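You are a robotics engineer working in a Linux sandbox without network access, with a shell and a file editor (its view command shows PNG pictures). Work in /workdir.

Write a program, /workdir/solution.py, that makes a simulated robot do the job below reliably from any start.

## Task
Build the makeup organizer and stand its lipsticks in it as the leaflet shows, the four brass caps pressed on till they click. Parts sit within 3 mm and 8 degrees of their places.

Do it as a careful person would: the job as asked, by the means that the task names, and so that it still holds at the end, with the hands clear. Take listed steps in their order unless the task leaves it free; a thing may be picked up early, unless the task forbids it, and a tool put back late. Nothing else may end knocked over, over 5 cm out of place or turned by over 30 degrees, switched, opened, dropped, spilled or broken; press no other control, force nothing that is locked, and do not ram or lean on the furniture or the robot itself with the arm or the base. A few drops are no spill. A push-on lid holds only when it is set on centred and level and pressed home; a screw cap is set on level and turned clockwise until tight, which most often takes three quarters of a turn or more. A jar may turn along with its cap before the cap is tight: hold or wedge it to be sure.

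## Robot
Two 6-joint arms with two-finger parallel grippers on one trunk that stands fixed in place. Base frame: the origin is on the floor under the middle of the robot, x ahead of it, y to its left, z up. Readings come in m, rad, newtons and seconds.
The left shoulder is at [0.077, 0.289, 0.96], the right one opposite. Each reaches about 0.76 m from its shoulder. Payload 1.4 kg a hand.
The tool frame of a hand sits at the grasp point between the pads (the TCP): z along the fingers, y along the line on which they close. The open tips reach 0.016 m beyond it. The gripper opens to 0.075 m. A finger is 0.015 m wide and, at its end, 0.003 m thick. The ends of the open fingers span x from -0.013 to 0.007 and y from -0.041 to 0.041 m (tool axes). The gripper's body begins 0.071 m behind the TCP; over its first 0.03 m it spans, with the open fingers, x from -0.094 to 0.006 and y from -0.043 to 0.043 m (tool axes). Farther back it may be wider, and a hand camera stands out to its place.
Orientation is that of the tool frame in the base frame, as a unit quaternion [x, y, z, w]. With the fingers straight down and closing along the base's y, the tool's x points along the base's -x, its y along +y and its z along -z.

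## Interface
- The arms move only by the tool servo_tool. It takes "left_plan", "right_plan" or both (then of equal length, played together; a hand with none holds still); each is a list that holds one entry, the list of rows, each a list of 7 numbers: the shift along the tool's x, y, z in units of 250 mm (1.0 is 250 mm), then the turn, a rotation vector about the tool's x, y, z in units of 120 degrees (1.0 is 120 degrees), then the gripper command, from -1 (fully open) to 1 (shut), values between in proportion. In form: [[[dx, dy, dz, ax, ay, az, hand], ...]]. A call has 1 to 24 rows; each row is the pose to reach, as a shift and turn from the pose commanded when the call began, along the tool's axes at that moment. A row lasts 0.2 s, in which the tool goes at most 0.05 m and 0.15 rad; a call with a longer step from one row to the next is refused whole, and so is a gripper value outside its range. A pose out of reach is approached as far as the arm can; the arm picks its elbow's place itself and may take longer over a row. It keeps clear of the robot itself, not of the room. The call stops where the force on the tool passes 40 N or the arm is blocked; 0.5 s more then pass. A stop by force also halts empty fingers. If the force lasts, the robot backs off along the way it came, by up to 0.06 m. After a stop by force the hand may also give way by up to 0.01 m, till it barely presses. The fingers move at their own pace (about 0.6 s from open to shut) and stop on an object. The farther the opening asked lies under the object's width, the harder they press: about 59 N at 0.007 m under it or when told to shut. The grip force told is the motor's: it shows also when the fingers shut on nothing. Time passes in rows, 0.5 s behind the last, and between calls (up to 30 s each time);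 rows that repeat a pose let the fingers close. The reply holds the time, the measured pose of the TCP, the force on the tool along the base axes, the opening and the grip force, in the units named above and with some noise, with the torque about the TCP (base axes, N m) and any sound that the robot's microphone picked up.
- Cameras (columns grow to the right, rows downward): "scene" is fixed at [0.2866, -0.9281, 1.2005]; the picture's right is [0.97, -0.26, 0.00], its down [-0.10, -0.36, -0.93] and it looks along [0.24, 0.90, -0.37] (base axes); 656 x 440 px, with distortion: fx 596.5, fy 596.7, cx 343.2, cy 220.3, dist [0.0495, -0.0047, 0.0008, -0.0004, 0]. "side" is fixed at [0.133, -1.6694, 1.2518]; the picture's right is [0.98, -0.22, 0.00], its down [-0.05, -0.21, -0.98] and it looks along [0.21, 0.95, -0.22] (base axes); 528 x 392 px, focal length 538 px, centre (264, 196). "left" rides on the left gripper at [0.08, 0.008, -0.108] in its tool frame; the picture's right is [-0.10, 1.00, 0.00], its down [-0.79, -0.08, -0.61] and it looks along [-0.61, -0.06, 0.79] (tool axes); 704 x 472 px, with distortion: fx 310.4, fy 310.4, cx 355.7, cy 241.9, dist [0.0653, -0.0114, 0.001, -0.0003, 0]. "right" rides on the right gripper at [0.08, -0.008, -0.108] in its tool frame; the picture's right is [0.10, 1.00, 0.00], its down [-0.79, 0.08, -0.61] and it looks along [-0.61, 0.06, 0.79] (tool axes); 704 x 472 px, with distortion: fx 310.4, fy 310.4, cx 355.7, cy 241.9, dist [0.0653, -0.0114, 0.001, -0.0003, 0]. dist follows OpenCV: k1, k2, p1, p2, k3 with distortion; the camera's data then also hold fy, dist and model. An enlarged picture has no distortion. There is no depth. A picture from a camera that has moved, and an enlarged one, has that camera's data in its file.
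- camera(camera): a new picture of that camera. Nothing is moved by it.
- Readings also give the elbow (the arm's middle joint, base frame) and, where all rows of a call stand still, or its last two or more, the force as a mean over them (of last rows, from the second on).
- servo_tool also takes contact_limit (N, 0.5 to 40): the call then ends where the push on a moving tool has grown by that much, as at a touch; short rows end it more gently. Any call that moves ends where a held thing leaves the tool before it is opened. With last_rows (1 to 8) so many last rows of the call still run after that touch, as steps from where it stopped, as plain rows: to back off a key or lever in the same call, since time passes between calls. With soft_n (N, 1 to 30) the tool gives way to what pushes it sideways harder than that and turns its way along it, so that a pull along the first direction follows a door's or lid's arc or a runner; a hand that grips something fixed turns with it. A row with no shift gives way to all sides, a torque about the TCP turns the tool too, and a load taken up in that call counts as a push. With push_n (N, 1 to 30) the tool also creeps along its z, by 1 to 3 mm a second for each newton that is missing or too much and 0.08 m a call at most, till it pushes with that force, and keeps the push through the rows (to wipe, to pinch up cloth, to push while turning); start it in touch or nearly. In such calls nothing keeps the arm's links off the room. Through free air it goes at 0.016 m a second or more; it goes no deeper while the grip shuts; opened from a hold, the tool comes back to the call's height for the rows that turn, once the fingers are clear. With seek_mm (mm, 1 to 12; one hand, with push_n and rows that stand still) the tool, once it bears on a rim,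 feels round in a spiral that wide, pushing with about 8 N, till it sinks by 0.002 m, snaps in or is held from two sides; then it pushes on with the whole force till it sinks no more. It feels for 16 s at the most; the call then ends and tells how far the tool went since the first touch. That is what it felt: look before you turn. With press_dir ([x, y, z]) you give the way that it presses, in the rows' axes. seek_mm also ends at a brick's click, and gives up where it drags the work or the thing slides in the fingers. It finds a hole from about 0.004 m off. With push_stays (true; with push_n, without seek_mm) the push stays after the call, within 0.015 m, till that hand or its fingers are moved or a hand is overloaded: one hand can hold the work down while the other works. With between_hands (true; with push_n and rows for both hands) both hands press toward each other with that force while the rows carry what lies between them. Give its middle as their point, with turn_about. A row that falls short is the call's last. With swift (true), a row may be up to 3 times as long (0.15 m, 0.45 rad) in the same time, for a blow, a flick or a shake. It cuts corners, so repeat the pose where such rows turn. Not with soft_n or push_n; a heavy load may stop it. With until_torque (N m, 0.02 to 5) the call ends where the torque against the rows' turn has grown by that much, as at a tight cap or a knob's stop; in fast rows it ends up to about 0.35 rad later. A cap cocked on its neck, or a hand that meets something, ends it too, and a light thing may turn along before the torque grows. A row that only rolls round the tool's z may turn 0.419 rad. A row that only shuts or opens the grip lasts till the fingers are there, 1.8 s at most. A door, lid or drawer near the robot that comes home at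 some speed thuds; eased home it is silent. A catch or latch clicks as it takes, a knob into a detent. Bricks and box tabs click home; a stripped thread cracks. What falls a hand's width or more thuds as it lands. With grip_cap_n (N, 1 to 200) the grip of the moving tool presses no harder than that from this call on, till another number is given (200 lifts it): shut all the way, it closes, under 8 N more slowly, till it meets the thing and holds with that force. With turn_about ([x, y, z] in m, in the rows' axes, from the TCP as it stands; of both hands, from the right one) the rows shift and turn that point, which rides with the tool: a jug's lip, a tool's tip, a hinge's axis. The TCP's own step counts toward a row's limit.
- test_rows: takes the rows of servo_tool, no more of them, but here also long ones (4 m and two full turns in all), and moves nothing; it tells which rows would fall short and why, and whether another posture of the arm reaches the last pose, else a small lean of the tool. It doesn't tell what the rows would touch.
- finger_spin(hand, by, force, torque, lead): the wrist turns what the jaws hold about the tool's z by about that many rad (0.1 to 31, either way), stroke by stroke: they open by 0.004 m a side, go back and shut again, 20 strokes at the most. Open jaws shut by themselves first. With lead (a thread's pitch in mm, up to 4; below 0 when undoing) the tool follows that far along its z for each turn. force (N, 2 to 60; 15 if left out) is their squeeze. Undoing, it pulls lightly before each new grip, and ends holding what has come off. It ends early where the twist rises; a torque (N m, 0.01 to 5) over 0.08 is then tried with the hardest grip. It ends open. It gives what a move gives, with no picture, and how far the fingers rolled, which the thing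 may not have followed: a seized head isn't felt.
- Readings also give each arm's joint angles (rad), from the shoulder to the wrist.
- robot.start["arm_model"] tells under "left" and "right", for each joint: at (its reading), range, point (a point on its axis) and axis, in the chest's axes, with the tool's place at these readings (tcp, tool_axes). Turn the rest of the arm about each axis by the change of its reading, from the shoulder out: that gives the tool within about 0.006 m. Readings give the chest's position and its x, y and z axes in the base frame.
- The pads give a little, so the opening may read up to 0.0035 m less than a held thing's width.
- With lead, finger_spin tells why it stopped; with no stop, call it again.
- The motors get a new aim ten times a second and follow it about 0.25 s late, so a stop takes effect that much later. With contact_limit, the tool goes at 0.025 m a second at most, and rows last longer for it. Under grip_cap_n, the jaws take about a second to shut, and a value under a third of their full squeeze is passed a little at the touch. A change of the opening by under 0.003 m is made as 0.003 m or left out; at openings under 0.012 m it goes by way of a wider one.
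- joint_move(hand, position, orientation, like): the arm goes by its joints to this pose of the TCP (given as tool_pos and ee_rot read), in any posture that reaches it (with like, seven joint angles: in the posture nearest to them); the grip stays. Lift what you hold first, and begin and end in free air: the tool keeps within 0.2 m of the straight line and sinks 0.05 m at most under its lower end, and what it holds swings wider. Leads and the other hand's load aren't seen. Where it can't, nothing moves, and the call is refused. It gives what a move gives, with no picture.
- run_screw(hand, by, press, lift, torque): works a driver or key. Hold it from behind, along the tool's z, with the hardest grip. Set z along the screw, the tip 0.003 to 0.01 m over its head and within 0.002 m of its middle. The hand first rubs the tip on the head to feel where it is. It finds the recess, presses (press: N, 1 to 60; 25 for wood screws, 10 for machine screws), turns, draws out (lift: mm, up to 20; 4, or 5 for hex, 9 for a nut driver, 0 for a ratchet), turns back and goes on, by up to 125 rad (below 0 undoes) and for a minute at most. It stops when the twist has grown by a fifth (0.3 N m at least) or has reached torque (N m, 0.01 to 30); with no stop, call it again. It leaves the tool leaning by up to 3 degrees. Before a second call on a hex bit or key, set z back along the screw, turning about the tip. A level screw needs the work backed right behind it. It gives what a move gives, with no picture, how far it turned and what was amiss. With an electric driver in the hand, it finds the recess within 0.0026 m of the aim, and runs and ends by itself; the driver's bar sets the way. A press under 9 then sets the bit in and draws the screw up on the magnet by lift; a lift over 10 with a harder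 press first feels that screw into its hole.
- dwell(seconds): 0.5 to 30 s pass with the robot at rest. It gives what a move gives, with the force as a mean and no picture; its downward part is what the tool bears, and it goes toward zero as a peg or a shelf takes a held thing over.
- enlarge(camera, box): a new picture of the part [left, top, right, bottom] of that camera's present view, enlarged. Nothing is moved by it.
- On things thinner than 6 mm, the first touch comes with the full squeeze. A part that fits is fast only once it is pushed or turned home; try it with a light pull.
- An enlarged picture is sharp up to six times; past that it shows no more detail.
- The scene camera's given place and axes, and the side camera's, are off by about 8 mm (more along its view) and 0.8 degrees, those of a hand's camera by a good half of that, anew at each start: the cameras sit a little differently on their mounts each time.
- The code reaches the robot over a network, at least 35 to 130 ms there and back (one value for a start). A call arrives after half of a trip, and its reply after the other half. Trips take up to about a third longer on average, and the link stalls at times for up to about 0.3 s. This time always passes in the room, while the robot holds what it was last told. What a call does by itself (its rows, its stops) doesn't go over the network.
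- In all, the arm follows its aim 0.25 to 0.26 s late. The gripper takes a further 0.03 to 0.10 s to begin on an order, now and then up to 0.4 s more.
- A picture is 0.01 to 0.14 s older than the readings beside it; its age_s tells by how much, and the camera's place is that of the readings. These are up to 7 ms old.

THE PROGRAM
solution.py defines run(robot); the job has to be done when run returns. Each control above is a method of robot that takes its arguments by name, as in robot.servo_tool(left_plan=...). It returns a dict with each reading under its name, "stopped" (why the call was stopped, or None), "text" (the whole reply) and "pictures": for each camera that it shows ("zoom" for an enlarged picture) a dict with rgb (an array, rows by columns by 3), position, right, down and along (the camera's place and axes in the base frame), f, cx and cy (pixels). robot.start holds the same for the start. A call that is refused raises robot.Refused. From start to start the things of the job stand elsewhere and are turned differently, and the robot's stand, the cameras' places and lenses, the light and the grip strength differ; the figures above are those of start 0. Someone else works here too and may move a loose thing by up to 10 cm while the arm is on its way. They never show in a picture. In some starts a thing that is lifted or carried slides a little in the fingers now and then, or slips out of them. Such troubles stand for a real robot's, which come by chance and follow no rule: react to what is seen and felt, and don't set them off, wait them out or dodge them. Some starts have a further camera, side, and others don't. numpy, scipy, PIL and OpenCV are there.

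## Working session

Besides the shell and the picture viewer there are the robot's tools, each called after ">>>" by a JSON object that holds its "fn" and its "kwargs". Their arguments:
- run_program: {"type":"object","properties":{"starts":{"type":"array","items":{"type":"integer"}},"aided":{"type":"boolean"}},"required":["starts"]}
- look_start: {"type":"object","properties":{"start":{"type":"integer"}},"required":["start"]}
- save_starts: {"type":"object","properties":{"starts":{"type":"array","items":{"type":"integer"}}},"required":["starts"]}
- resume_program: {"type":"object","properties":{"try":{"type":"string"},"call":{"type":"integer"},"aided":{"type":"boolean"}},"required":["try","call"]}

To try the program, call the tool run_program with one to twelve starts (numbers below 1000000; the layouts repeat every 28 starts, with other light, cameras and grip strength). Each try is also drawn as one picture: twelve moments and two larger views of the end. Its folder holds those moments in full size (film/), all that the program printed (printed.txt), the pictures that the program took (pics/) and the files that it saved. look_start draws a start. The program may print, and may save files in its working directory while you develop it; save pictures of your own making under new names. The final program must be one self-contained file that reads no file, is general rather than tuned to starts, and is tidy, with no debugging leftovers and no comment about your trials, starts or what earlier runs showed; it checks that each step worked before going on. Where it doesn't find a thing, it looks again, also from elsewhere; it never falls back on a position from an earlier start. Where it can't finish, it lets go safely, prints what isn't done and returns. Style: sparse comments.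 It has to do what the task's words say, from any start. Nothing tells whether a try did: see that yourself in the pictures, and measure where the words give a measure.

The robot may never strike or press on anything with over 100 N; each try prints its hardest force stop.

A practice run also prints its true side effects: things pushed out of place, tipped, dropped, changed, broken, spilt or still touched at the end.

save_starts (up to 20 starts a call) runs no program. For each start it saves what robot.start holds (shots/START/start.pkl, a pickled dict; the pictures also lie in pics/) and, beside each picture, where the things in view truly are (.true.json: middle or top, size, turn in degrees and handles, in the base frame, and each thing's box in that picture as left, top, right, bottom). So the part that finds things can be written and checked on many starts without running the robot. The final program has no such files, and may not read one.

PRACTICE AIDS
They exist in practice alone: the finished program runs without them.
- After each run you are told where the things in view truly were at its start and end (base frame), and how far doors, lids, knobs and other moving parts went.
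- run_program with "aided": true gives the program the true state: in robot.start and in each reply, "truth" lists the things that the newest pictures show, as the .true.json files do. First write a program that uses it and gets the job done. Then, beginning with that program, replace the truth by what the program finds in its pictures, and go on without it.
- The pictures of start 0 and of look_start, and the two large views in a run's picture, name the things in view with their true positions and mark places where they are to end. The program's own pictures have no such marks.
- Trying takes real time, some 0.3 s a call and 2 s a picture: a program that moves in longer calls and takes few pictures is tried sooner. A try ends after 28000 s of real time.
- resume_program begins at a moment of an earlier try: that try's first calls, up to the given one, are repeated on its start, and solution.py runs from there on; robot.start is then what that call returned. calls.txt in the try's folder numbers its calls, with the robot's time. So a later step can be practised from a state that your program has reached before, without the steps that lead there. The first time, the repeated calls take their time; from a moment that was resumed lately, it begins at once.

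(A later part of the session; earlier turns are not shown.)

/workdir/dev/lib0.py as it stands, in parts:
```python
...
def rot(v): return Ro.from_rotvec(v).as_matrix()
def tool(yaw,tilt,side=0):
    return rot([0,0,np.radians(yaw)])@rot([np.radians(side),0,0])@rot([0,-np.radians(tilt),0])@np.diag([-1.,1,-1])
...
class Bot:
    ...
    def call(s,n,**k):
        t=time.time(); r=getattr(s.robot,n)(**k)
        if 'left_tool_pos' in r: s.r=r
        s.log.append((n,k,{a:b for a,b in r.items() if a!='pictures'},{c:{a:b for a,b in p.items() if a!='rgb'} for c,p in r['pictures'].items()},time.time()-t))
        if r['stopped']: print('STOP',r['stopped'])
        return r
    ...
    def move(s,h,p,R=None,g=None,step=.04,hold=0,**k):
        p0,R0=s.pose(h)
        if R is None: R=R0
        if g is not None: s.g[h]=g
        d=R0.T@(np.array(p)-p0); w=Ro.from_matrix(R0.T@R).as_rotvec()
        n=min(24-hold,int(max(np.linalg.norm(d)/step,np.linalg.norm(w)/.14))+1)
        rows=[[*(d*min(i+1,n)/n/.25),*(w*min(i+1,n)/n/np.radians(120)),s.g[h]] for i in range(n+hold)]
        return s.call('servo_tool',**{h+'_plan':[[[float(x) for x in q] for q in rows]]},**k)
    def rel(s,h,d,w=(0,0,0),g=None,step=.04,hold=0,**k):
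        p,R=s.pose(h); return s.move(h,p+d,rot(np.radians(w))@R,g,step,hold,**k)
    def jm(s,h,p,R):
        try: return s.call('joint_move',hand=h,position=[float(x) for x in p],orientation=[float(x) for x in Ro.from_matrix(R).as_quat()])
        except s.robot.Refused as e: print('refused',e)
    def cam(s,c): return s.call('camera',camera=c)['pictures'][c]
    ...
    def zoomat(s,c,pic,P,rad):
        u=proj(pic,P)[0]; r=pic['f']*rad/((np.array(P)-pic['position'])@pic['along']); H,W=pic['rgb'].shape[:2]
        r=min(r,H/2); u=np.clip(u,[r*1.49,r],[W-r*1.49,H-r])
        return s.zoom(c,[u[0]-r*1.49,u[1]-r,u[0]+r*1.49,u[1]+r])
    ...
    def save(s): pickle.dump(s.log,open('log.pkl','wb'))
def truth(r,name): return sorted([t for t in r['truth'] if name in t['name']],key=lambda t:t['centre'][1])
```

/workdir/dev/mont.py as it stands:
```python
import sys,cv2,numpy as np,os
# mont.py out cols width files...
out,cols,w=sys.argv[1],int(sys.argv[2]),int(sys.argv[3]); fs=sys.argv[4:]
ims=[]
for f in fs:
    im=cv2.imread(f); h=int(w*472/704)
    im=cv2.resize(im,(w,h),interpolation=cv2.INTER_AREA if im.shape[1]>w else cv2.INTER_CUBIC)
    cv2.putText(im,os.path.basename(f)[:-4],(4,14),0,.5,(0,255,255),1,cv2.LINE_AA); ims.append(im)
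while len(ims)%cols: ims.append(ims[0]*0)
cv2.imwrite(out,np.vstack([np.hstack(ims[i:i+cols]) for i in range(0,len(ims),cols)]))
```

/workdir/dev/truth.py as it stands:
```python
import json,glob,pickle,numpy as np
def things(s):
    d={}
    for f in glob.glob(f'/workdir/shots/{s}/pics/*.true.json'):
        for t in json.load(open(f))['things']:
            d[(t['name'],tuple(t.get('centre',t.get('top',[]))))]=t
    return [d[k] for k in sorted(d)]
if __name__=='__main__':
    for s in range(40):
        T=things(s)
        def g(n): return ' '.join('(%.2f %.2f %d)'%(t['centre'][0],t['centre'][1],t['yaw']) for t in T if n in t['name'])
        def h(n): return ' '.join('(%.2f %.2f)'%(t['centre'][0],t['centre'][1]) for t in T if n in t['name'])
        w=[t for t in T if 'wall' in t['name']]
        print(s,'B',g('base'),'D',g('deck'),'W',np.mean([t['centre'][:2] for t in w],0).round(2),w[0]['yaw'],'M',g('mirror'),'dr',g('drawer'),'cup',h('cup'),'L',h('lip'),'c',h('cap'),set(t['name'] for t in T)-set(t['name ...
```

View /workdir/start0/pics/000_scene.png

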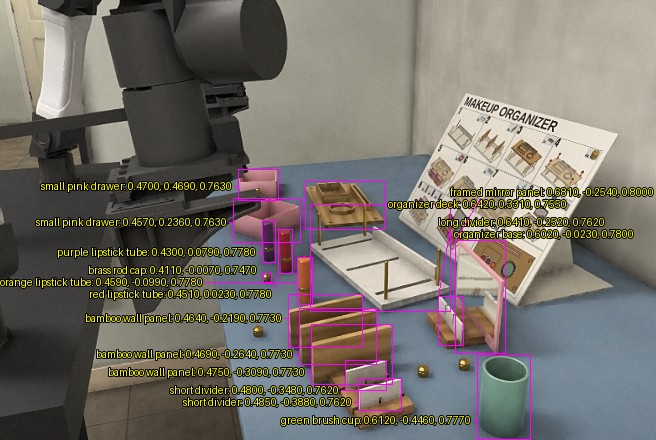

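```bash
cd /workdir; python3 dev/truth.py | head -28; ls runs/005_start0/pics runs/006_start0/pics runs/007_start0/pics runs/004_start0/pics| grep png | tr '\n' ' '; cat dev/calib2.py | head -50; cat dev/calib4.py
```

```text
0 B (0.60 -0.02 -78) D (0.64 0.33 -94) W [ 0.47 -0.26] -83.0 M (0.68 -0.25 -93) dr (0.46 0.24 124) (0.47 0.47 -10) cup (0.61 -0.45) L (0.46 -0.10) (0.43 0.08) (0.45 0.02) c (0.41 -0.01)  {0.74}
1 B (0.55 0.17 4) D (0.61 0.42 -89) W [ 0.49 -0.17] -88.0 M (0.64 -0.13 -89) dr (0.42 0.35 -112) (0.44 0.55 116) cup (0.40 -0.37) L (0.47 -0.00) (0.76 -0.16) (0.33 0.18) c (0.55 0.00)  {0.74}
2 B (0.54 0.07 177) D (0.64 0.34 -87) W [ 0.52 -0.09] -91.0 M (0.68 -0.17 -117) dr (0.43 0.41 -57) (0.53 0.59 87) cup (0.51 -0.35) L (0.43 -0.05) (0.37 -0.10) (0.53 0.30) c (0.53 0.19)  {0.74}
3 B (0.61 0.07 91) D (0.66 0.45 -111) W [ 0.53 -0.18] -93.0 M (0.69 -0.21 -96) dr (0.41 0.50 114) (0.43 0.34 -72) cup (0.55 -0.42) L (0.38 0.07) (0.50 -0.08) (0.42 0.01) c (0.43 0.20)  {0.74}
4 B (0.57 -0.04 -179) D (0.65 0.33 -87) W [ 0.47 -0.32] -98.0 M (0.69 -0.29 -85) dr (0.47 0.42 69) (0.48 0.22 -107) cup (0.76 -0.46) L (0.57 0.09) (0.38 -0.41) (0.50 -0.18) c (0.56 -0.23)  {0.74}
5 B (0.60 0.14 -75) D (0.71 0.55 -176) W [ 0.53 -0.14] -80.0 M (0.71 -0.10 -99) dr (0.43 0.54 -134) (0.46 0.40 -99) cup (0.68 -0.26) L (0.47 0.17) (0.47 0.10) (0.40 0.02) c (0.39 -0.23)  {0.74}
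6 B (0.64 -0.08 -94) D (0.64 0.31 74) W [ 0.5  -0.31] -72.0 M (0.76 -0.42 -107) dr (0.45 0.25 26) (0.47 -0.02 -116) cup (0.72 -0.54) L (0.75 -0.16) (0.43 -0.15) (0.51 -0.19) c (0.50 -0.52)  {0.74}
7 B (0.56 0.16 -99) D (0.60 0.50 -75) W [ 0.47 -0.1 ] -86.0 M (0.64 -0.11 -94) dr (0.40 0.54 121) (0.42 0.39 4) cup (0.33 -0.04) L (0.43 0.12) (0.31 0.14) (0.38 0.05) c (0.67 -0.03)  {0.74}
8 B (0.56 -0.05 119) D (0.61 0.26 -91) W [ 0.47 -0.29] -77.0 M (0.63 -0.29 -90) dr (0.40 0.36 15) (0.41 0.21 -112) cup (0.41 -0.50) L (0.38 0.06) (0.38 -0.03) (0.40 -0.11) c (0.37 -0.28)  {0.74}
9 B (0.58 0.03 99) D (0.63 0.36 98) W [ 0.53 -0.25] -99.0 M (0.68 -0.21 -81) dr (0.42 0.25 -93) (0.43 0.41 -82) cup (0.79 -0.25) L (0.40 0.06) (0.40 0.11) (0.40 -0.12) c (0.41 -0.20)  {0.74}
10 B (0.61 -0.04 -102) D (0.62 0.26 -90) W [ 0.48 -0.29] -101.0 M (0.67 -0.32 -72) dr (0.46 0.45 -115) (0.46 0.23 101) cup (0.57 -0.60) L (0.37 -0.02) (0.38 -0.28) (0.47 -0.11) c (0.37 -0.17)  {0.74}
11 B (0.51 0.25 -83) D (0.52 0.56 -89) W [ 0.39 -0.01] -124.0 M (0.55 -0.03 -91) dr (0.33 0.72 154) (0.35 0.46 -76) cup (0.52 -0.19) L (0.27 0.33) (0.36 0.25) (0.31 0.24) c (0.65 0.02)  {0.74}
12 B (0.66 0.11 -95) D (0.79 0.36 -12) W [ 0.5 -0.1] -93.0 M (0.64 -0.15 -101) dr (0.54 0.33 -98) (0.56 0.55 -2) cup (0.73 -0.29) L (0.46 0.02) (0.77 0.03) (0.43 0.13) c (0.49 0.11)  {0.74}
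13 B (0.56 0.01 80) D (0.57 0.36 -100) W [ 0.43 -0.31] -79.0 M (0.66 -0.29 -93) dr (0.29 0.09 -100) (0.30 0.36 -175) cup (0.32 -0.38) L (0.34 -0.05) (0.44 0.12) (0.53 -0.21) c (0.25 -0.02)  {0.74}
14 B (0.50 -0.07 -7) D (0.67 0.41 -38) W [ 0.44 -0.29] -97.0 M (0.60 -0.24 -101) dr (0.42 0.23 -73) (0.42 0.41 13) cup (0.69 -0.34) L (0.39 0.06) (0.32 0.16) (0.62 0.10) c (0.54 -0.36)  {0.74}
15 B (0.60 -0.05 -84) D (0.62 0.29 -95) W [ 0.47 -0.31] -101.0 M (0.65 -0.32 -79) dr (0.42 0.40 -130) (0.42 0.16 -85) cup (0.75 -0.36) L (0.47 -0.05) (0.59 -0.44) (0.45 0.02) c (0.71 -0.20)  {0.74}
16 B (0.58 0.00 -87) D (0.74 0.40 -98) W [ 0.53 -0.26] -87.0 M (0.70 -0.32 -129) dr (0.44 0.23 174) (0.46 0.41 -62) cup (0.39 -0.29) L (0.35 0.27) (0.71 -0.02) (0.48 0.02) c (0.43 -0.07)  {0.74}
17 B (0.56 -0.07 -86) D (0.67 0.39 -85) W [ 0.46 -0.32] -82.0 M (0.67 -0.29 -78) dr (0.40 0.06 4) (0.46 0.28 -91) cup (0.71 -0.43) L (0.43 -0.04) (0.37 -0.37) (0.49 0.18) c (0.66 -0.16)  {0.74}
18 B (0.46 0.00 -95) D (0.63 0.31 174) W [ 0.49 -0.24] -105.0 M (0.62 -0.33 -83) dr (0.38 0.25 -76) (0.41 0.46 85) cup (0.62 -0.47) L (0.31 -0.00) (0.56 -0.10) (0.52 0.20) c (0.41 -0.44)  {0.74}
19 B (0.58 -0.07 -7) D (0.64 0.20 87) W [ 0.54 -0.24] -85.0 M (0.69 -0.26 -68) dr (0.45 0.44 -160) (0.46 0.27 -73) cup (0.38 -0.30) L (0.41 0.00) (0.44 -0.42) (0.44 0.06) c (0.47 -0.37)  {0.74}
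20 B (0.63 -0.04 -99) D (0.65 0.32 112) W [ 0.54 -0.35] -95.0 M (0.79 -0.27 -92) dr (0.42 0.35 104) (0.42 0.15 -84) cup (0.42 -0.29) L (0.45 -0.10) (0.47 -0.04) (0.52 0.11) c (0.51 -0.20)  {0.74}
21 B (0.56 -0.11 95) D (0.57 0.22 -90) W [ 0.47 -0.34] -97.0 M (0.72 -0.31 -78) dr (0.38 0.13 -103) (0.40 0.27 -89) cup (0.67 -0.54) L (0.42 -0.22) (0.33 -0.45) (0.41 -0.09) c (0.31 -0.55)  {0.74}
22 B (0.61 0.03 -87) D (0.73 0.40 -124) W [ 0.52 -0.2 ] -90.0 M (0.70 -0.21 -70) dr (0.40 0.29 -129) (0.50 0.46 47) cup (0.44 -0.36) L (0.64 0.20) (0.37 -0.09) (0.49 0.12) c (0.48 0.04)  {0.74}
23 B (0.60 0.10 2) D (0.61 0.34 -90) W [ 0.51 -0.17] -69.0 M (0.70 -0.16 -68) dr (0.46 0.46 -159) (0.46 0.26 -176) cup (0.46 -0.42) L (0.40 -0.08) (0.37 0.08) (0.78 0.32) c (0.38 0.02)  {0.74}
24 B (0.60 0.02 -175) D (0.63 0.35 -86) W [ 0.54 -0.25] -86.0 M (0.75 -0.20 -101) dr (0.44 0.29 -93) (0.47 0.46 15) cup (0.62 -0.12) L (0.42 0.14) (0.38 -0.29) (0.39 -0.05) c (0.48 0.16)  {0.74}
25 B (0.57 0.03 -87) D (0.74 0.43 155) W [ 0.52 -0.2 ] -90.0 M (0.73 -0.13 -92) dr (0.42 0.30 -72) (0.48 0.50 -167) cup (0.65 -0.45) L (0.44 0.10) (0.38 -0.27) (0.43 -0.06) c (0.40 0.21)  {0.74}
26 B (0.54 0.02 -93) D (0.57 0.35 -90) W [ 0.49 -0.2 ] -84.0 M (0.66 -0.27 -102) dr (0.37 0.34 164) (0.38 0.09 28) cup (0.44 -0.43) L (0.46 0.32) (0.44 0.20) (0.43 0.24) c (0.34 -0.37)  {0.74}
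27 B (0.54 -0.09 -80) D (0.65 0.32 -98) W [ 0.47 -0.33] -99.0 M (0.63 -0.35 -119) dr (0.38 0.20 -69) (0.47 0.36 -44) cup (0.34 -0.41) L (0.38 -0.12) (0.38 -0.01) (0.38 0.05) c (0.37 -0.28)  {0.74}
000_left.png 000_right.png 000_scene.png 000_side.png 003_left.png 007_left.png 009_left.png 018_right.png 019_zoom.png 000_left.png 000_right.png 000_scene.png 000_side.png 004_left.png 005_zoom.png 006_zoom.png 010_left.png 011_zoom.png 014_left.png 015_zoom.png 019_left.png 020_zoom.png 023_left.png 024_zoom.png 027_left.png 028_zoom.png 033_right.png 034_zoom.png 035_zoom.png 038_right.png 040_zoom.png 041_zoom.png 044_right.png 045_zoom.png 049_right.png 050_zoom.png 051_zoom.png 000_left.png 000_right.png 000_scene.png 000_side.png 004_left.png 005_zoom.png 006_zoom.png 010_left.png 011_zoom.png 012_zoom.png 017_right.png 018_zoom.png 019_zoom.png 020_zoom.png 023_right.png 024_zoom.png 027_right.png 028_zoom.png 032_right.png 033_zoom.png 036_right.png 037_zoom.png 000_left.png 000_right.png 000_scene.png 000_side.png 004_left.png 007_left.png 009_left.png 011_left.png 013_left.png 016_left.png 018_left.png 021_left.png 025_left.png 029_left.png 032_left.png 036_left.png 039_left.png 041_left.png 044_left.png 046_left.png 048_left.png 050_left.png 053_left.png 056_left.png 060_left.png 063_left.png 067_left.png 070_left.png 074_left.png 077_left.png 081_left.png 084_left.png 088_left.png 091_left.png 095_left.png 098_left.png 103_right.png 105_right.png 107_right.png 110_right.png 112_right.png 114_right.png 116_right.png 120_right.png 123_right.png 127_right.png 130_right.png 134_right.png 137_right.png 140_right.png 142_right.png 144_right.png 146_right.png 148_right.png 151_right.png 154_right.png 157_right.png 161_right.png 164_right.png 168_right.png 171_right.png 174_right.png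 178_right.png 181_right.png 184_right.png 188_right.png 191_right.png 194_right.png import sys,glob,pickle; sys.path.insert(0,'/workdir/dev')
from v0 import *
from lib0 import ik
from scipy.optimize import least_squares
MOUNT={}
for h in('left','right'):
    M=[]
    for s in range(40):
        st=pickle.load(open(f'/workdir/shots/{s}/start.pkl','rb')); m=st['arm_model'][h]; p=st['pictures'][h]
        C=np.array(st['chest axes']).T
        Tt=pose(C@m['tcp']+st['chest position'],C@np.array(m['tool_axes']).T)
        M.append(inv(Tt)@pose(p['position'],np.c_[p['right'],p['down'],p['along']]))
    T=np.mean(M,0); T[:3,:3]=Rotation.from_matrix(T[:3,:3]).as_matrix(); MOUNT[h]=T
    if __name__=='__main__': print(h,T[:3].round(5),np.std(M,0)[:3,3])
PT=np.array([[0,0,0],[.02,0,0],[.02,0,.264],[.265,0,.324],[.265,0,.25],[.265,0,.25]]); Q0=np.array([0,0,1,1,1,0])*np.pi/2
def fk(h,q):
    s=1 if h=='left' else -1
    A=np.array([[0,0,-s],[0,1,0],[0,1,0],[0,1,0],[s,0,0],[0,0,s]],float); T=pose([.06,.3*s,.96]); P=[];W=[]
    for a,p,x in zip(A,PT,q-Q0):
        P.append(apply(T,p)); W.append(T[:3,:3]@a); R=rot(a*x); T=T@pose(p-R@p,R)
    return T@pose([.221,0,.0837],np.diag([-1.,1,-1])),np.array(P),np.array(W)
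def grav(h,q):
    T,P,W=fk(h,q); com=[(P[1]+P[2])/2,(P[2]+P[3])/2,P[4],apply(T,[-.044,0,-.11])]; m=[1.3,1.0,.5,.9]; first=[1,2,3,5]
    return np.array([sum(W[j]@np.cross(c-P[j],[0,0,-9.81*k]) for c,k,f in zip(com,m,first) if f>=j) for j in range(6)])
if __name__=='__main__':
  for d in sorted(glob.glob('/workdir/runs/007*')):
    O=pickle.load(open(d+'/cal.pkl','rb'))
    for h in('left','right'):
        o=[x for x in O if x['h']==h and x['b']<.5]
        for x in o:
            Tt=x['Tn']@inv(MOUNT[h]); x['qq']=ik(h,Tt[:3,3],Tt[:3,:3])[0]; x['g']=grav(h,x['qq']); x['Tt']=Tt
        for mode in (0,1,2):
          def res(p,raw=False):
            R=[]
            for x in o:
                dq=p[:6]+(p[18:24]*x['g'] if mode==1 else 0)
                Tt=fk(h,x['qq']+dq)[0]@inv(fk(h,x['qq'])[0])@x['Tt']
                if mode==2: Tt=step(p[24:30])@Tt
                k=12 if 'base' in x['name'] else 15
                Tw=x['Tw']@flat(p[k],p[k+1],0,p[k+2])
                E=inv(x['T'])@inv(Tt@MOUNT[h]@step(p[6:12]))@Tw
                Rw=Tw[:3,:3]; R.append(np.r_[Rw@E[:3,3]/MM,Rw@rotvec(E[:3,:3])/DEG*3])
            if raw: return np.array(R)
            return np.r_[np.ravel(R),p[:6]/.05,p[6:9]/.004,p[9:12]/.008,p[12:18]/np.tile([.0005,.0005,.006],2),p[18:]/.05]
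          r=least_squares(res,np.zeros(30),loss='soft_l1',x_scale=.01); p=r.x; R=res(p,True)
          print(d[-7:],h,mode,len(o),'off',(p[:6]/DEG).round(1),'mnt',(p[6:9]/MM).round(1),(p[9:12]/DEG).round(1),'flex' ,(p[18:24]/MM).round(1) if mode==1 else (p[24:30]/MM).round(1),'mad',(np.median(abs(R),0)*1.48/[1,1,1,3,3,3]).round(2))
from calib2 import *
D=pickle.load(open('/tmp/D.pkl','rb'))
def skew(v): return np.cross(np.eye(3),v)
def Ad(T): return np.block([[T[:3,:3],skew(T[:3,3])@T[:3,:3]],[np.zeros((3,3)),T[:3,:3]]])
def chain(h,q,e):
    s=1 if h=='left' else -1
    A=np.array([[0,0,-s],[0,1,0],[0,1,0],[0,1,0],[s,0,0],[0,0,s]],float); T=pose([.06,.3*s,.96]); J=[];W=[]
    for a,p,x,d in zip(A,PT,q-Q0,e):
        T=T@pose(p)@step(d)@pose(-p); J.append(Ad(T@pose(p))); W.append(J[-1][:,3:]@a)
        R=rot(a*x); T=T@pose(p-R@p,R)
    return T@pose([.221,0,.0837],np.diag([-1.,1,-1])),np.hstack(J),np.array(W).T
def run(sde,show=False,sflex=.05,label='',gain=1e-6):
    ns=11; m=6+6+6+36+6; N=ns+m*len(D); p=np.zeros(N)
    sd=np.r_[[sflex]*5,[.01]*6,np.tile(np.r_[[.05]*6,[.006]*3,[.008]*3,np.tile([.0005,.0005,.006],2),np.ravel(sde)+1e-6,[gain]*6],len(D))]
    for it in range(4):
        A=np.diag(1/sd**2); g=-p/sd**2; RR=[]
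        for k,(d,h,o) in enumerate(D):
            b=ns+m*k
            for x in o:
                M=np.zeros((6,N)); M[:,b:b+6]=np.eye(6); M[1:,:5]=np.diag(x['g'][1:]); M[:,5:11]=np.diag(x['s']); M[:,b+54:b+60]=np.diag(x['qq']-[0,.6,1.2,1,1.57,0])
                q=x['qq']+M@p; T1,Je,Jq=chain(h,q,p[b+18:b+54].reshape(6,6)); Tt=T1@inv(fk(h,x['qq'])[0])@x['Tt']; Tc=Tt@MOUNT[h]@step(p[b+6:b+12])
                kk=b+(12 if 'base' in x['name'] else 15); Tw=x['Tw']@flat(p[kk],p[kk+1],0,p[kk+2])
                J=-Jq@M; J[:,b+18:b+54]-=Je; J[:,b+6:b+12]-=Ad(Tc); J[:,kk:kk+3]+=Ad(Tw)[:,[0,1,5]]
                E=Tc@x['T']@inv(Tw); c=Tw[:3,3]; r=np.r_[apply(E,c)-c,rotvec(E[:3,:3])]; J=Ad(pose(-c))@J
                w=1/np.r_[[.7*MM]*3,[.2*DEG]*3]**2; w=w/(1+(w*r*r).sum()/20) if it else w
                A+=(J.T*w)@J; g+=(J.T*w)@r; RR.append(r)
        p+=np.linalg.solve(A,g)
    R=np.array(RR); print(label,(p[:ns]/MM).round(1),'mad',(np.median(abs(R),0)*1.48/np.r_[[MM]*3,[DEG]*3]).round(2),'p90',(np.percentile(abs(R),90,0)/np.r_[[MM]*3,[DEG]*3]).round(2))
    if show:
        for k,(d,h,o) in enumerate(D):
            b=ns+m*k; print(d[-7:],h[0],(p[b:b+6]/DEG).round(1),(p[b+6:b+9]/MM).round(1),(p[b+18:b+54][np.ravel(sde)>0]/MM).round(0).astype(int),(p[b+54:b+60]*100).round(1) if gain>1e-5 else '')
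Z=np.zeros((6,6))
run(Z,label='none')
run(Z,True,label='gain',gain=.03)
for j in range(6):
    e=Z.copy(); e[j,:3]=.015; run(e,label='trans%d'%j)
    e=Z.copy(); e[j,3:]=.02; run(e,label='rot%d'%j)
e=Z.copy(); e[:,:3]=.01; run(e,True,label='alltrans')
e[:,3:]=.01; run(e,label='all')
```

```bash
cd /workdir; python3 dev/mont.py /tmp/m.png 4 480 $(ls runs/005_start0/pics/*.png | head -20); python3 dev/mont.py /tmp/m2.png 4 480 $(ls runs/006_start0/pics/*.png | head -24)
```

```text
(no output)
```

View /tmp/m.png

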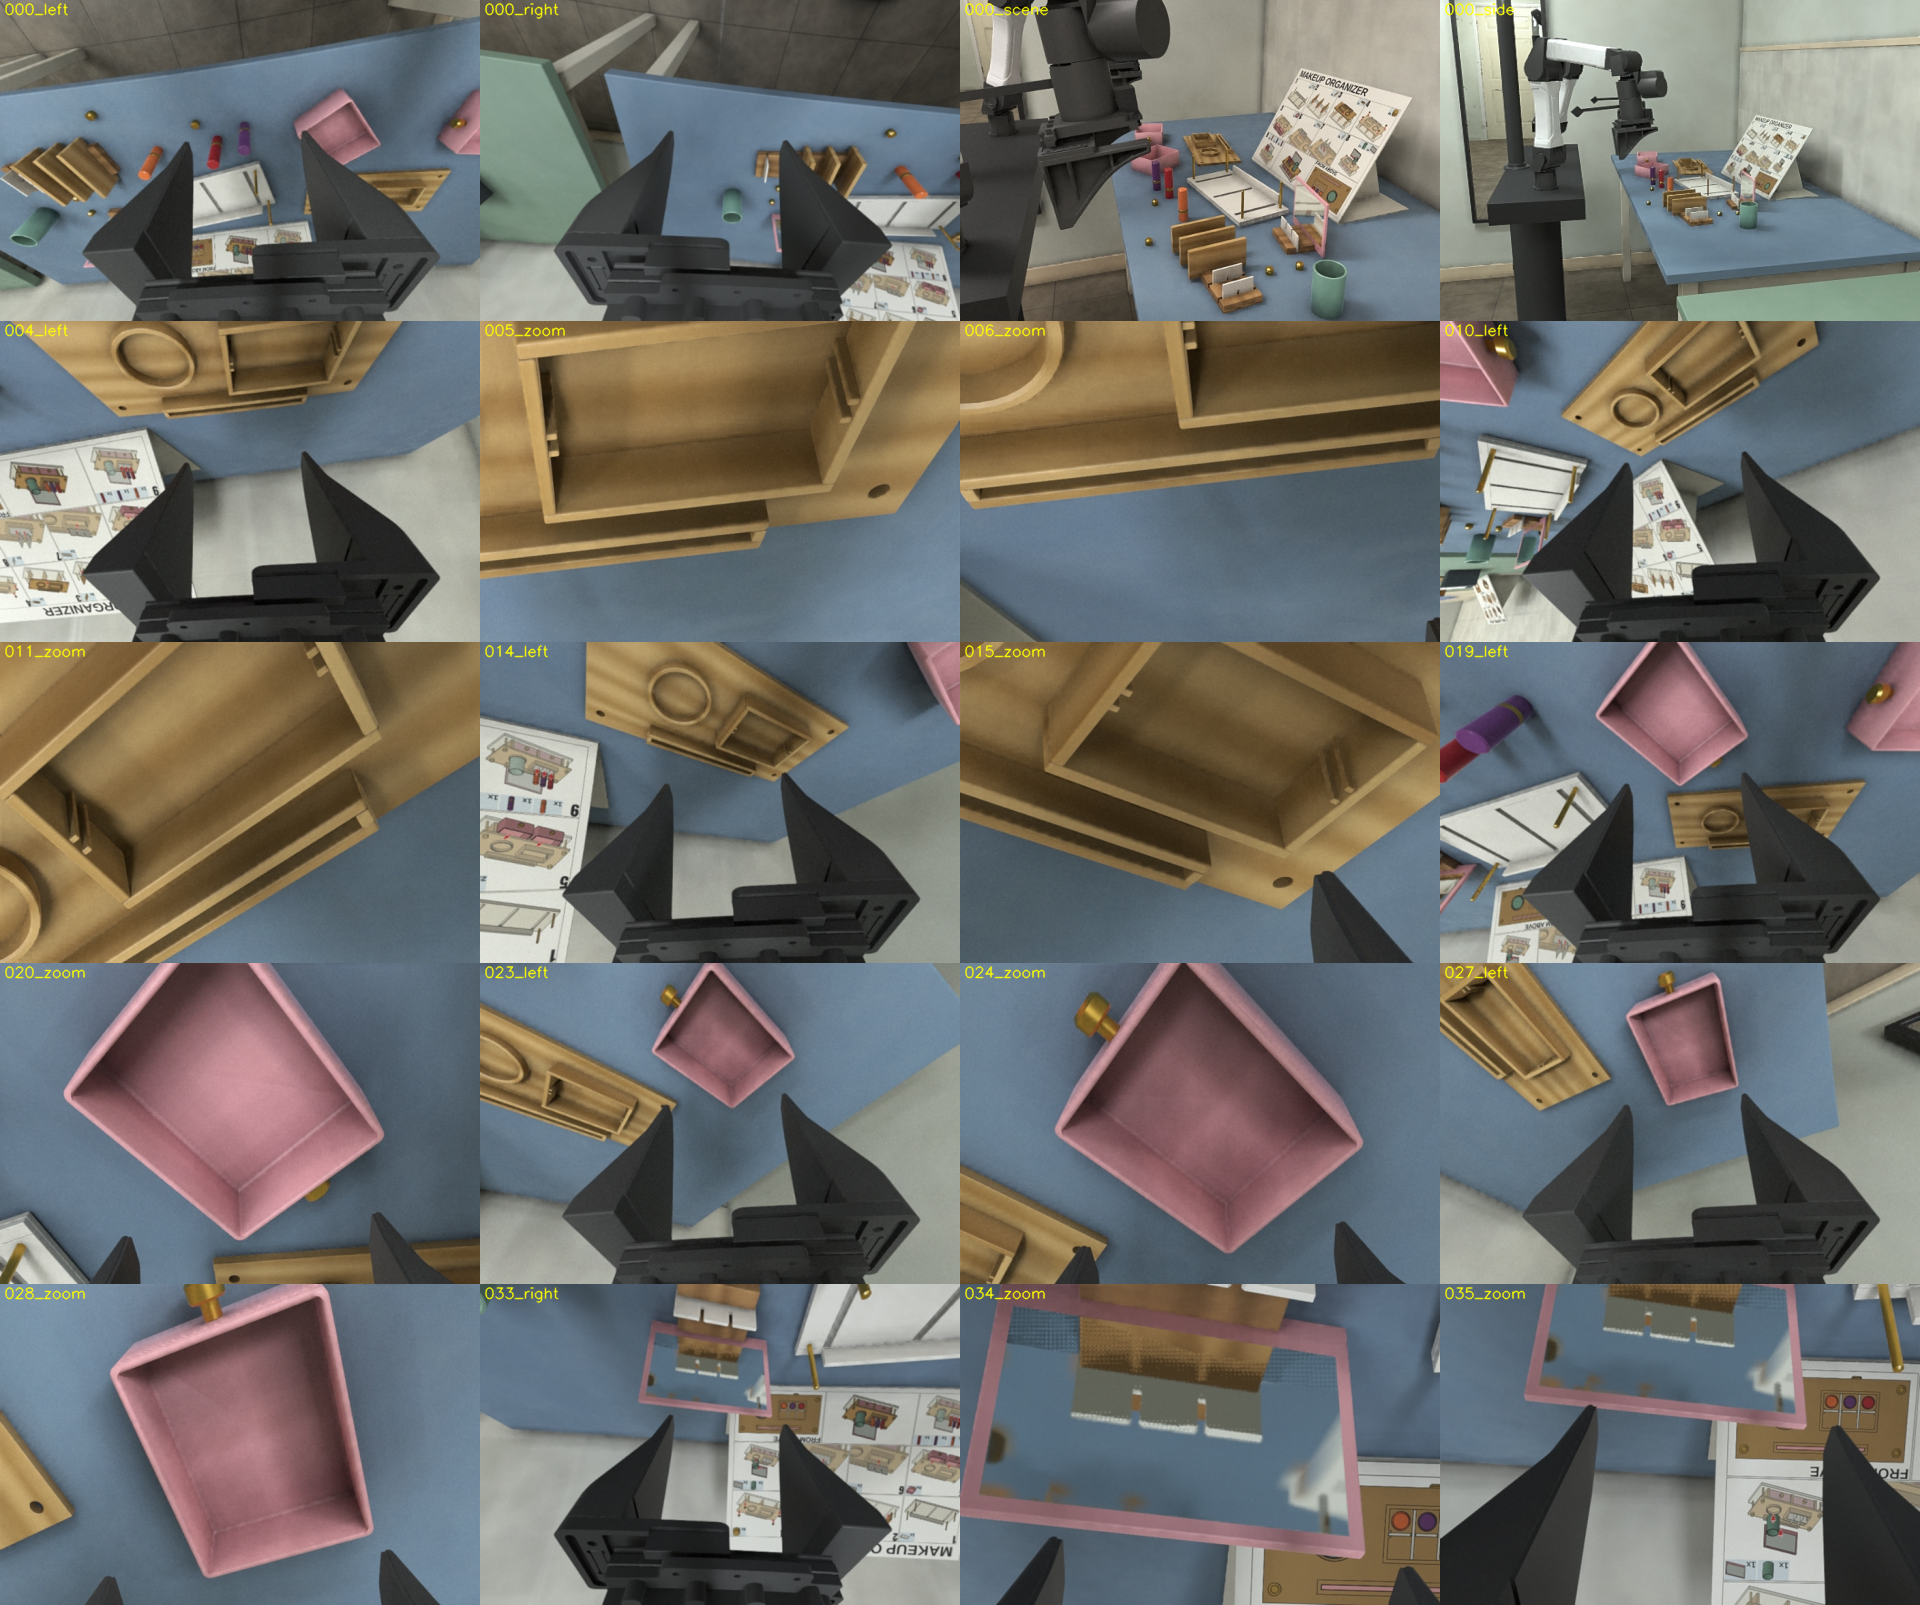

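View /tmp/m2.png

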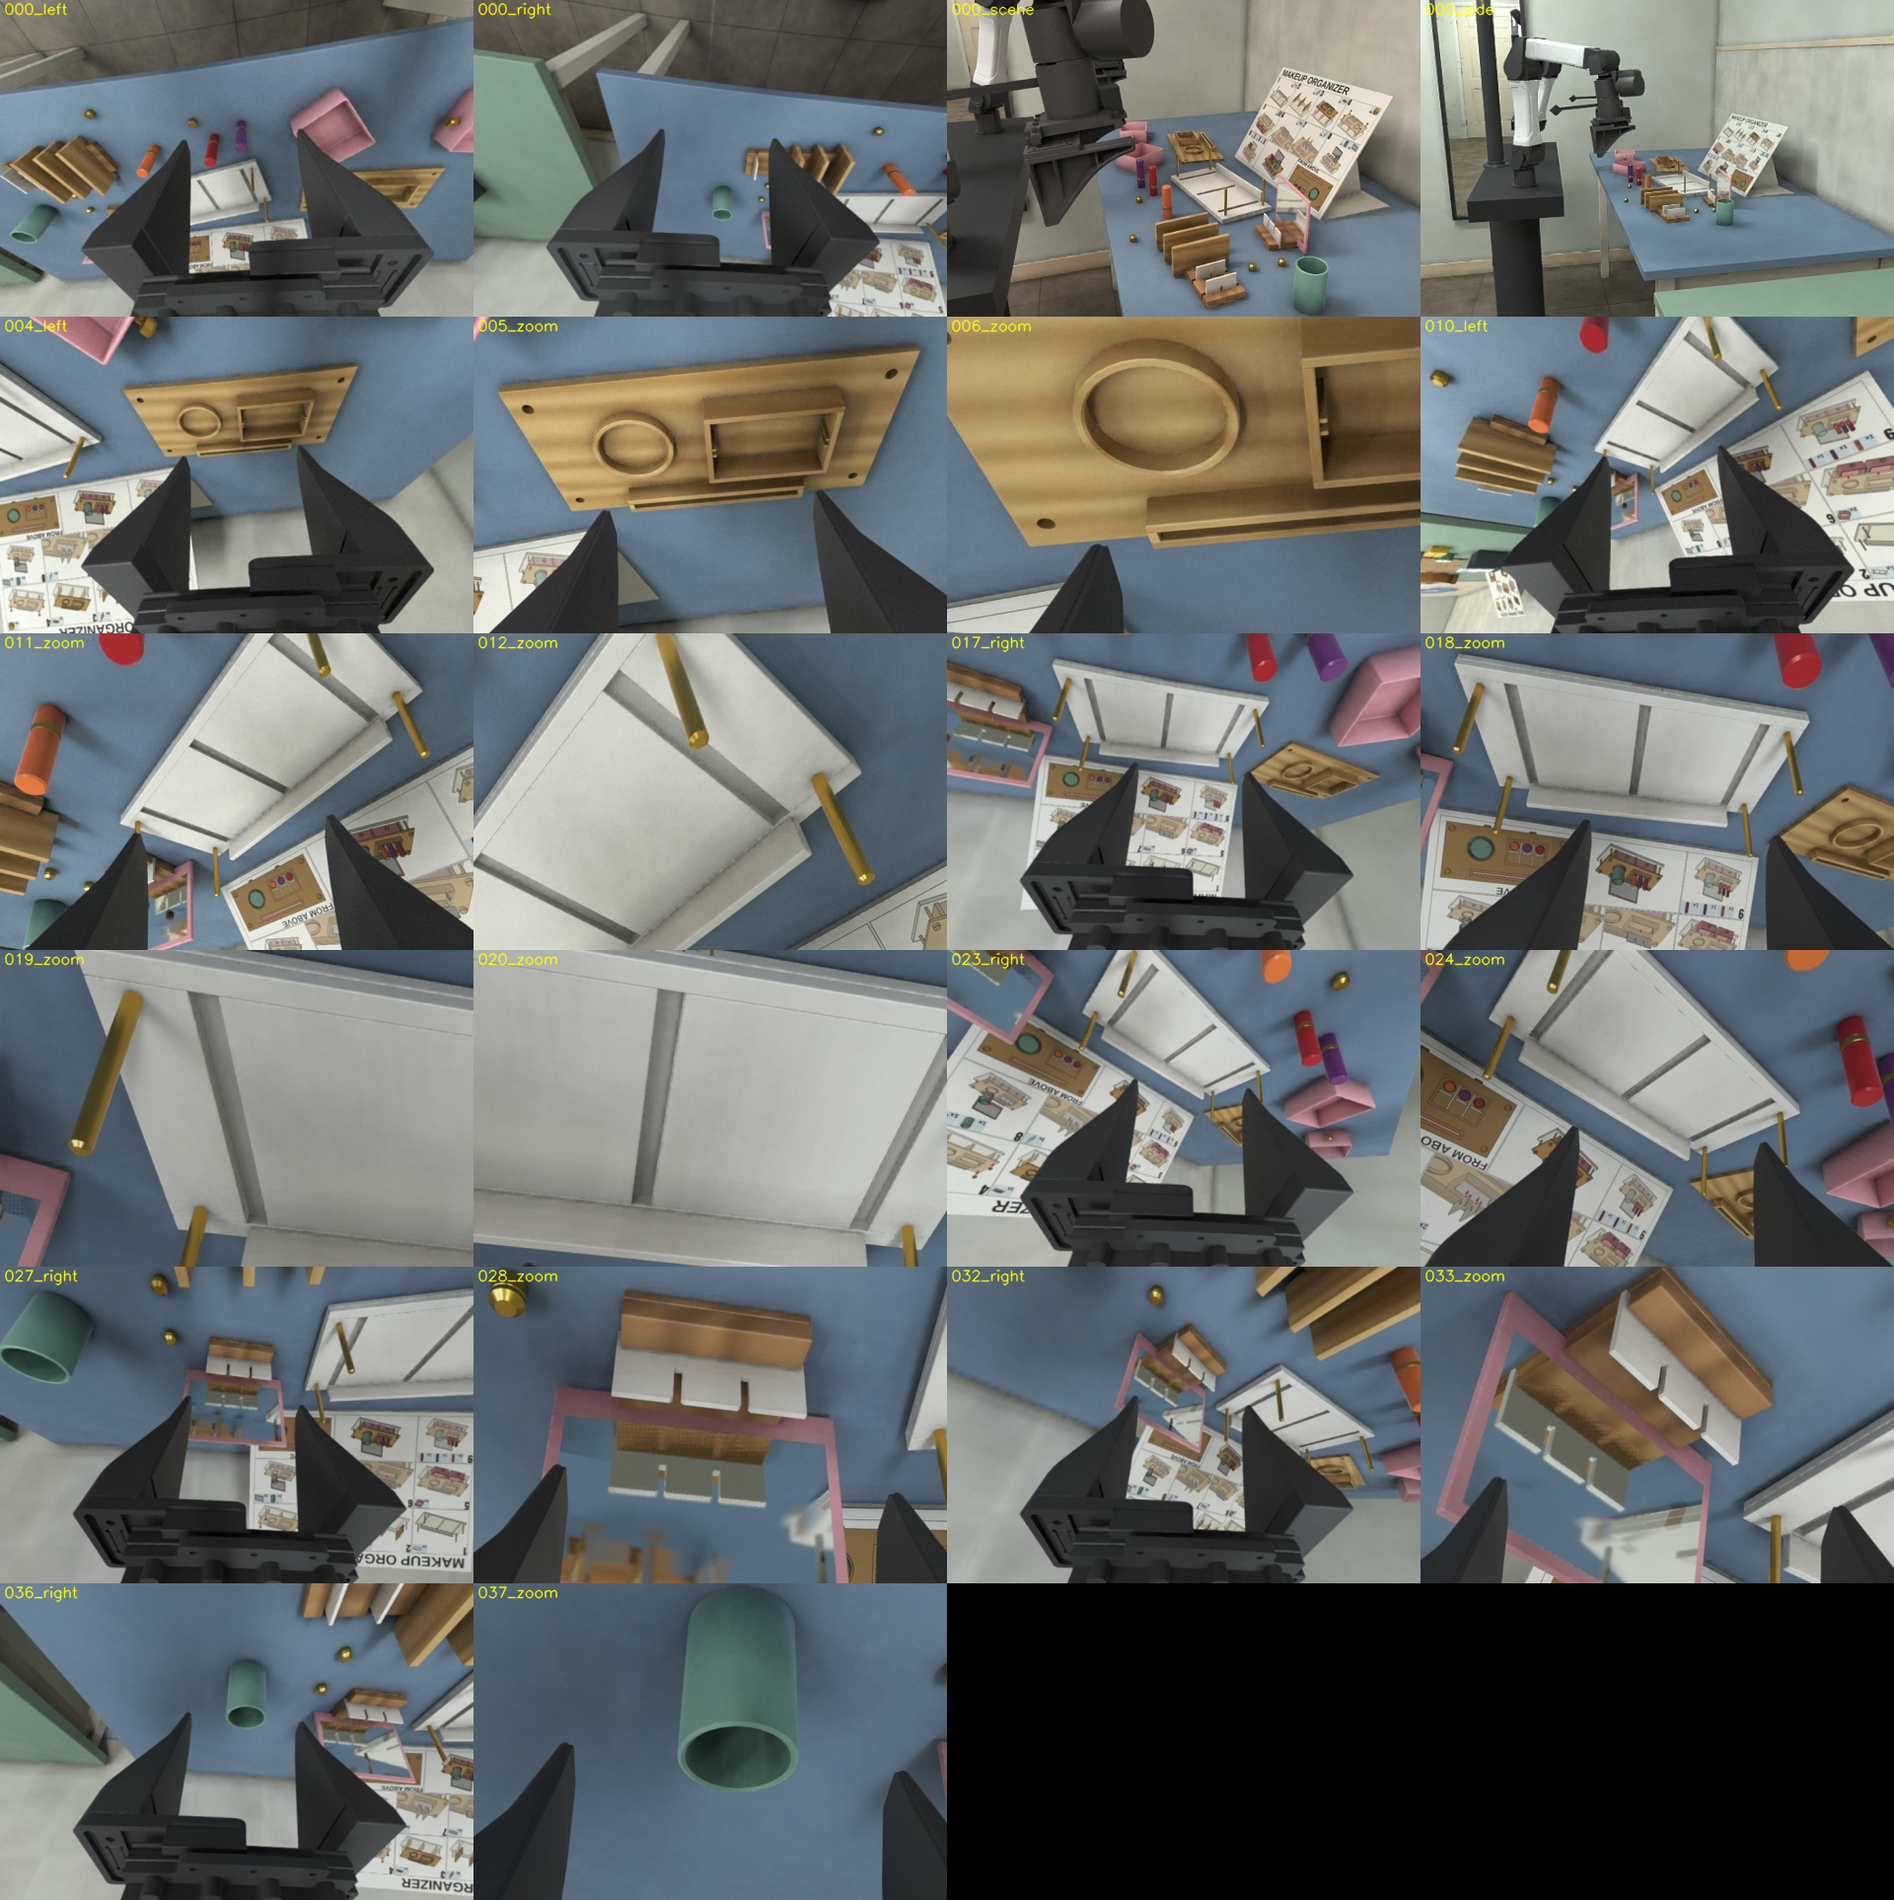

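```bash
cd /workdir; cat > /tmp/e.py <<'EOF'
import os,sys
def run(robot):
    print(os.getcwd(),os.cpu_count(),os.path.exists('/workdir/dev/cad.py'),sys.version, os.environ.get('OMP_NUM_THREADS'))
    t=time.process_time(); A=np.random.rand(600,600); [A@A for i in range(20)]; x=sum(i*i for i in range(3000000)); print('cpu',time.process_time()-t)
    b=Bot(robot); r=robot.start
    def show(r,*names):
        for n in names:
            print(n,[(t['centre'],t['yaw'],t.get('tilt')) for t in truth(r,n)])
    base=truth(r,'base')[0]; walls=truth(r,'wall'); mir=truth(r,'mirror')[0]
    # gripper pictures from the other hand
    b.jm('right',[.42,-.08,1.0],tool(0,0))
    pic=b.cam('scene'); b.zoomat('scene',pic,[.42,-.08,1.07],.12)
    b.jm('left',[.40,.12,1.0],tool(-90,75))
    b.cam('left')
    b.jm('right',[.42,-.08,1.0],tool(90,0)); b.cam('left'); pic=b.cam('scene'); b.zoomat('scene',pic,[.42,-.08,1.07],.12)
    b.rel('right',[0,0,0],g=1,hold=4); b.cam('left'); b.zoomat('scene',pic,[.42,-.08,1.07],.12)
    b.jm('left',[.35,.3,1.0],tool(0,0))
    # push the middle wall sideways
    c=np.array(walls[-1]['centre'])
    b.jm('right',c+[0,.035,.15],tool(0,20))
    b.move('right',c+[0,.035,.015],step=.02)
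    b.cam('scene')
    r=b.rel('right',[0,-.055,0],step=.005); print(r['right_force'],r['right_tool_pos']); show(b.call('camera',camera='scene'),'wall','short')
    b.rel('right',[0,.02,.15])
    # drag the base by a front rod
    ya=np.radians(base['yaw']); Rb=rot([0,0,ya]); c=np.array(base['centre']); 
    rods=[c+Rb@[sx*.122,sy*.05,.02] for sx in(1,-1) for sy in(1,-1)]
    p=min(rods,key=lambda p:np.hypot(p[0]-.06,p[1]+.3))
    b.rel('right',[0,0,0],g=-1,hold=3)
    b.jm('right',p+[0,0,.12],tool(25,25))
    b.move('right',p+[0,0,0],step=.02); b.cam('right')
    r=b.rel('right',[0,0,0],g=1,hold=6); print(r['right_finger_gap'],r['right_grasp_force']); b.cam('right')
    for i in range(3):
        r=b.rel('right',[-.04,0,.003],step=.008); print(r['right_force'],r['right_tool_pos']); show(b.call('camera',camera='scene'),'base')
    b.rel('right',[0,0,0],w=(0,0,40),step=.008); show(b.call('camera',camera='scene'),'base')
    b.rel('right',[0,0,0],g=-1,hold=4); b.rel('right',[0,0,.12])
    b.save()
EOF
cat dev/lib0.py /tmp/e.py > solution.py
python3 - <<'EOF'
import cv2,numpy as np,json,sys
sys.path.insert(0,'dev')
from lib0 import proj
from truth import things
print([t for t in things(0) if 'lea' in t['name']], set(t['name'] for t in things(0)))
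ims=[]
for s in range(28):
    im=cv2.imread(f'shots/{s}/pics/000_scene.png'); ims.append(cv2.resize(im,(328,220),interpolation=cv2.INTER_AREA))
cv2.imwrite('/tmp/m.png',np.vstack([np.hstack(ims[i:i+4]) for i in range(0,28,4)]))
EOF
```

```text
[] {'bamboo wall panel', 'framed mirror panel', 'purple lipstick tube', 'red lipstick tube', 'organizer base', 'green brush cup', 'long divider', 'organizer deck', 'small pink drawer', 'short divider', 'brass rod cap', 'orange lipstick tube'}
```

>>> {"fn": "run_program", "kwargs": {"starts": [10,15], "aided": true}}

```text
start 10: the program ran to its end; ended at 31 s after 35 calls; force stops 0; side effects: none; picture: runs/008_start10/film.png
truly, at the start (base frame, m): organizer base middle [0.609, -0.045, 0.78], turned -102.0 degrees; bamboo wall panel middle [0.484, -0.245, 0.773], turned -101.0 degrees; bamboo wall panel middle [0.476, -0.289, 0.773], turned -101.0 degrees; bamboo wall panel middle [0.467, -0.333, 0.773], turned -101.0 degrees; organizer deck middle [0.62, 0.255, 0.755], turned -90.0 degrees; small pink drawer middle [0.455, 0.452, 0.763], turned -115.0 degrees; small pink drawer middle [0.456, 0.225, 0.763], turned 101.0 degrees; long divider middle [0.632, -0.327, 0.762], turned 18.0 degrees; short divider middle [0.459, -0.373, 0.762], turned -101.0 degrees; short divider middle [0.451, -0.412, 0.762], turned -101.0 degrees; framed mirror panel middle [0.67, -0.315, 0.8], turned -72.0 degrees; green brush cup middle [0.573, -0.597, 0.777], turned 5.0 degrees; red lipstick tube middle [0.474, -0.113, 0.778], turned -59.0 degrees; purple lipstick tube middle [0.376, -0.281, 0.778], turned 35.0 degrees; orange lipstick tube middle [0.368, -0.023, 0.778], turned -81.0 degrees; brass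 rod cap middle [0.37, -0.172, 0.747], turned 13.0 degrees
truly, at the end (base frame, m): organizer base middle [0.521, -0.075, 0.78], turned -119.0 degrees; bamboo wall panel middle [0.483, -0.265, 0.773], turned -101.0 degrees; bamboo wall panel middle [0.474, -0.305, 0.773], turned -101.0 degrees; bamboo wall panel middle [0.465, -0.349, 0.773], turned -101.0 degrees; organizer deck middle [0.62, 0.255, 0.755], turned -90.0 degrees; small pink drawer middle [0.455, 0.452, 0.763], turned -115.0 degrees; small pink drawer middle [0.456, 0.225, 0.763], turned 101.0 degrees; long divider middle [0.632, -0.327, 0.762], turned 18.0 degrees; short divider middle [0.458, -0.388, 0.762], turned -101.0 degrees; short divider middle [0.45, -0.427, 0.762], turned -101.0 degrees; framed mirror panel middle [0.67, -0.315, 0.8], turned -72.0 degrees; green brush cup middle [0.573, -0.597, 0.777], turned 5.0 degrees; red lipstick tube middle [0.42, -0.098, 0.778], turned -79.0 degrees; purple lipstick tube middle [0.376, -0.281, 0.778], turned 35.0 degrees; orange lipstick tube middle [0.368, -0.023, 0.778], turned -81.0 degrees; brass rod cap middle [0.37, -0.172, 0.747], turned 13.0 degrees
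/workdir/runs/008_start10 2 True 3.13.15 (main, Aug  5 2026, 12:25:43) [GCC 15.3.0] 1
cpu 0.5659149749999999
refused it found no way there; nothing moved
refused it found no way there; nothing moved
[4.1, 1.2, -0.8] [0.4917, -0.2588, 0.7879]
wall [([0.465, -0.349, 0.773], -101.0, 0), ([0.474, -0.305, 0.773], -101.0, 0), ([0.482, -0.266, 0.774], -101.0, 13)]
short [([0.45, -0.427, 0.762], -101.0, 0), ([0.458, -0.388, 0.762], -101.0, 0)]
0.0056 52.8
[8.3, 2.9, -1.0] [0.5174, -0.1443, 0.8067]
base [([0.597, -0.048, 0.78], -107.0, 0)]
[9.8, 3.6, -3.5] [0.4727, -0.1427, 0.8068]
base [([0.565, -0.058, 0.78], -115.0, 0)]
[6.5, 2.0, -5.0] [0.4239, -0.1475, 0.8068]
base [([0.524, -0.073, 0.78], -120.0, 0)]
base [([0.521, -0.075, 0.782], -119.0, 1)]

start 15: the program ran to its end; ended at 32 s after 35 calls; force stops 0; side effects: none; picture: runs/008_start15/film.png
truly, at the start (base frame, m): organizer base middle [0.605, -0.048, 0.78], turned -84.0 degrees; bamboo wall panel middle [0.478, -0.27, 0.773], turned -101.0 degrees; bamboo wall panel middle [0.469, -0.314, 0.773], turned -101.0 degrees; bamboo wall panel middle [0.461, -0.358, 0.773], turned -101.0 degrees; organizer deck middle [0.624, 0.295, 0.755], turned -95.0 degrees; small pink drawer middle [0.417, 0.398, 0.763], turned -130.0 degrees; small pink drawer middle [0.423, 0.158, 0.763], turned -85.0 degrees; long divider middle [0.615, -0.329, 0.762], turned 11.0 degrees; short divider middle [0.453, -0.398, 0.762], turned -101.0 degrees; short divider middle [0.445, -0.437, 0.762], turned -101.0 degrees; framed mirror panel middle [0.654, -0.322, 0.8], turned -79.0 degrees; green brush cup middle [0.751, -0.362, 0.777], turned -44.0 degrees; red lipstick tube middle [0.445, 0.021, 0.778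], turned -44.0 degrees; purple lipstick tube middle [0.586, -0.444, 0.778], turned -41.0 degrees; orange lipstick tube middle [0.466, -0.047, 0.778], turned -102.0 degrees; brass rod cap middle [0.713, -0.205, 0.747], turned -20.0 degrees
truly, at the end (base frame, m): organizer base middle [0.534, -0.072, 0.78], turned -108.0 degrees; bamboo wall panel middle [0.477, -0.293, 0.773], turned -101.0 degrees; bamboo wall panel middle [0.469, -0.333, 0.773], turned -101.0 degrees; bamboo wall panel middle [0.46, -0.377, 0.773], turned -101.0 degrees; organizer deck middle [0.624, 0.295, 0.755], turned -95.0 degrees; small pink drawer middle [0.417, 0.398, 0.763], turned -130.0 degrees; small pink drawer middle [0.423, 0.158, 0.763], turned -85.0 degrees; long divider middle [0.615, -0.329, 0.762], turned 11.0 degrees; short divider middle [0.453, -0.416, 0.762], turned -101.0 degrees; short divider middle [0.445, -0.455, 0.762], turned -101.0 degrees; framed mirror panel middle [0.654, -0.322, 0.8], turned -79.0 degrees; green brush cup middle [0.751, -0.362, 0.777], turned -44.0 degrees; red lipstick tube middle [0.445, 0.021, 0.778], turned -44.0 degrees; purple lipstick tube middle [0.586, -0.444, 0.778], turned -41.0 degrees; orange lipstick tube middle [0.462, -0.046, 0.778], turned -100.0 degrees; brass rod cap middle [0.713, -0.205, 0.747], turned -20.0 degrees
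/workdir/runs/008_start15 2 True 3.13.15 (main, Aug  5 2026, 12:25:43) [GCC 15.3.0] 1
cpu 0.600373467
refused it found no way there; nothing moved
refused it found no way there; nothing moved
[4.4, 2.4, 2.0] [0.4802, -0.2856, 0.7861]
wall [([0.46, -0.376, 0.773], -101.0, 0), ([0.469, -0.333, 0.773], -101.0, 0), ([0.477, -0.294, 0.774], -101.0, 14)]
short [([0.445, -0.455, 0.762], -101.0, 0), ([0.453, -0.415, 0.762], -101.0, 0)]
0.0055 51.9
[9.9, 0.8, -0.7] [0.541, -0.1728, 0.8039]
base [([0.593, -0.055, 0.78], -90.0, 0)]
[9.5, 2.5, -1.8] [0.4981, -0.1683, 0.8037]
base [([0.57, -0.06, 0.78], -100.0, 0)]
[6.4, 2.0, -3.4] [0.4534, -0.1692, 0.8038]
base [([0.54, -0.071, 0.78], -107.0, 0)]
base [([0.535, -0.072, 0.782], -108.0, 2)]
```

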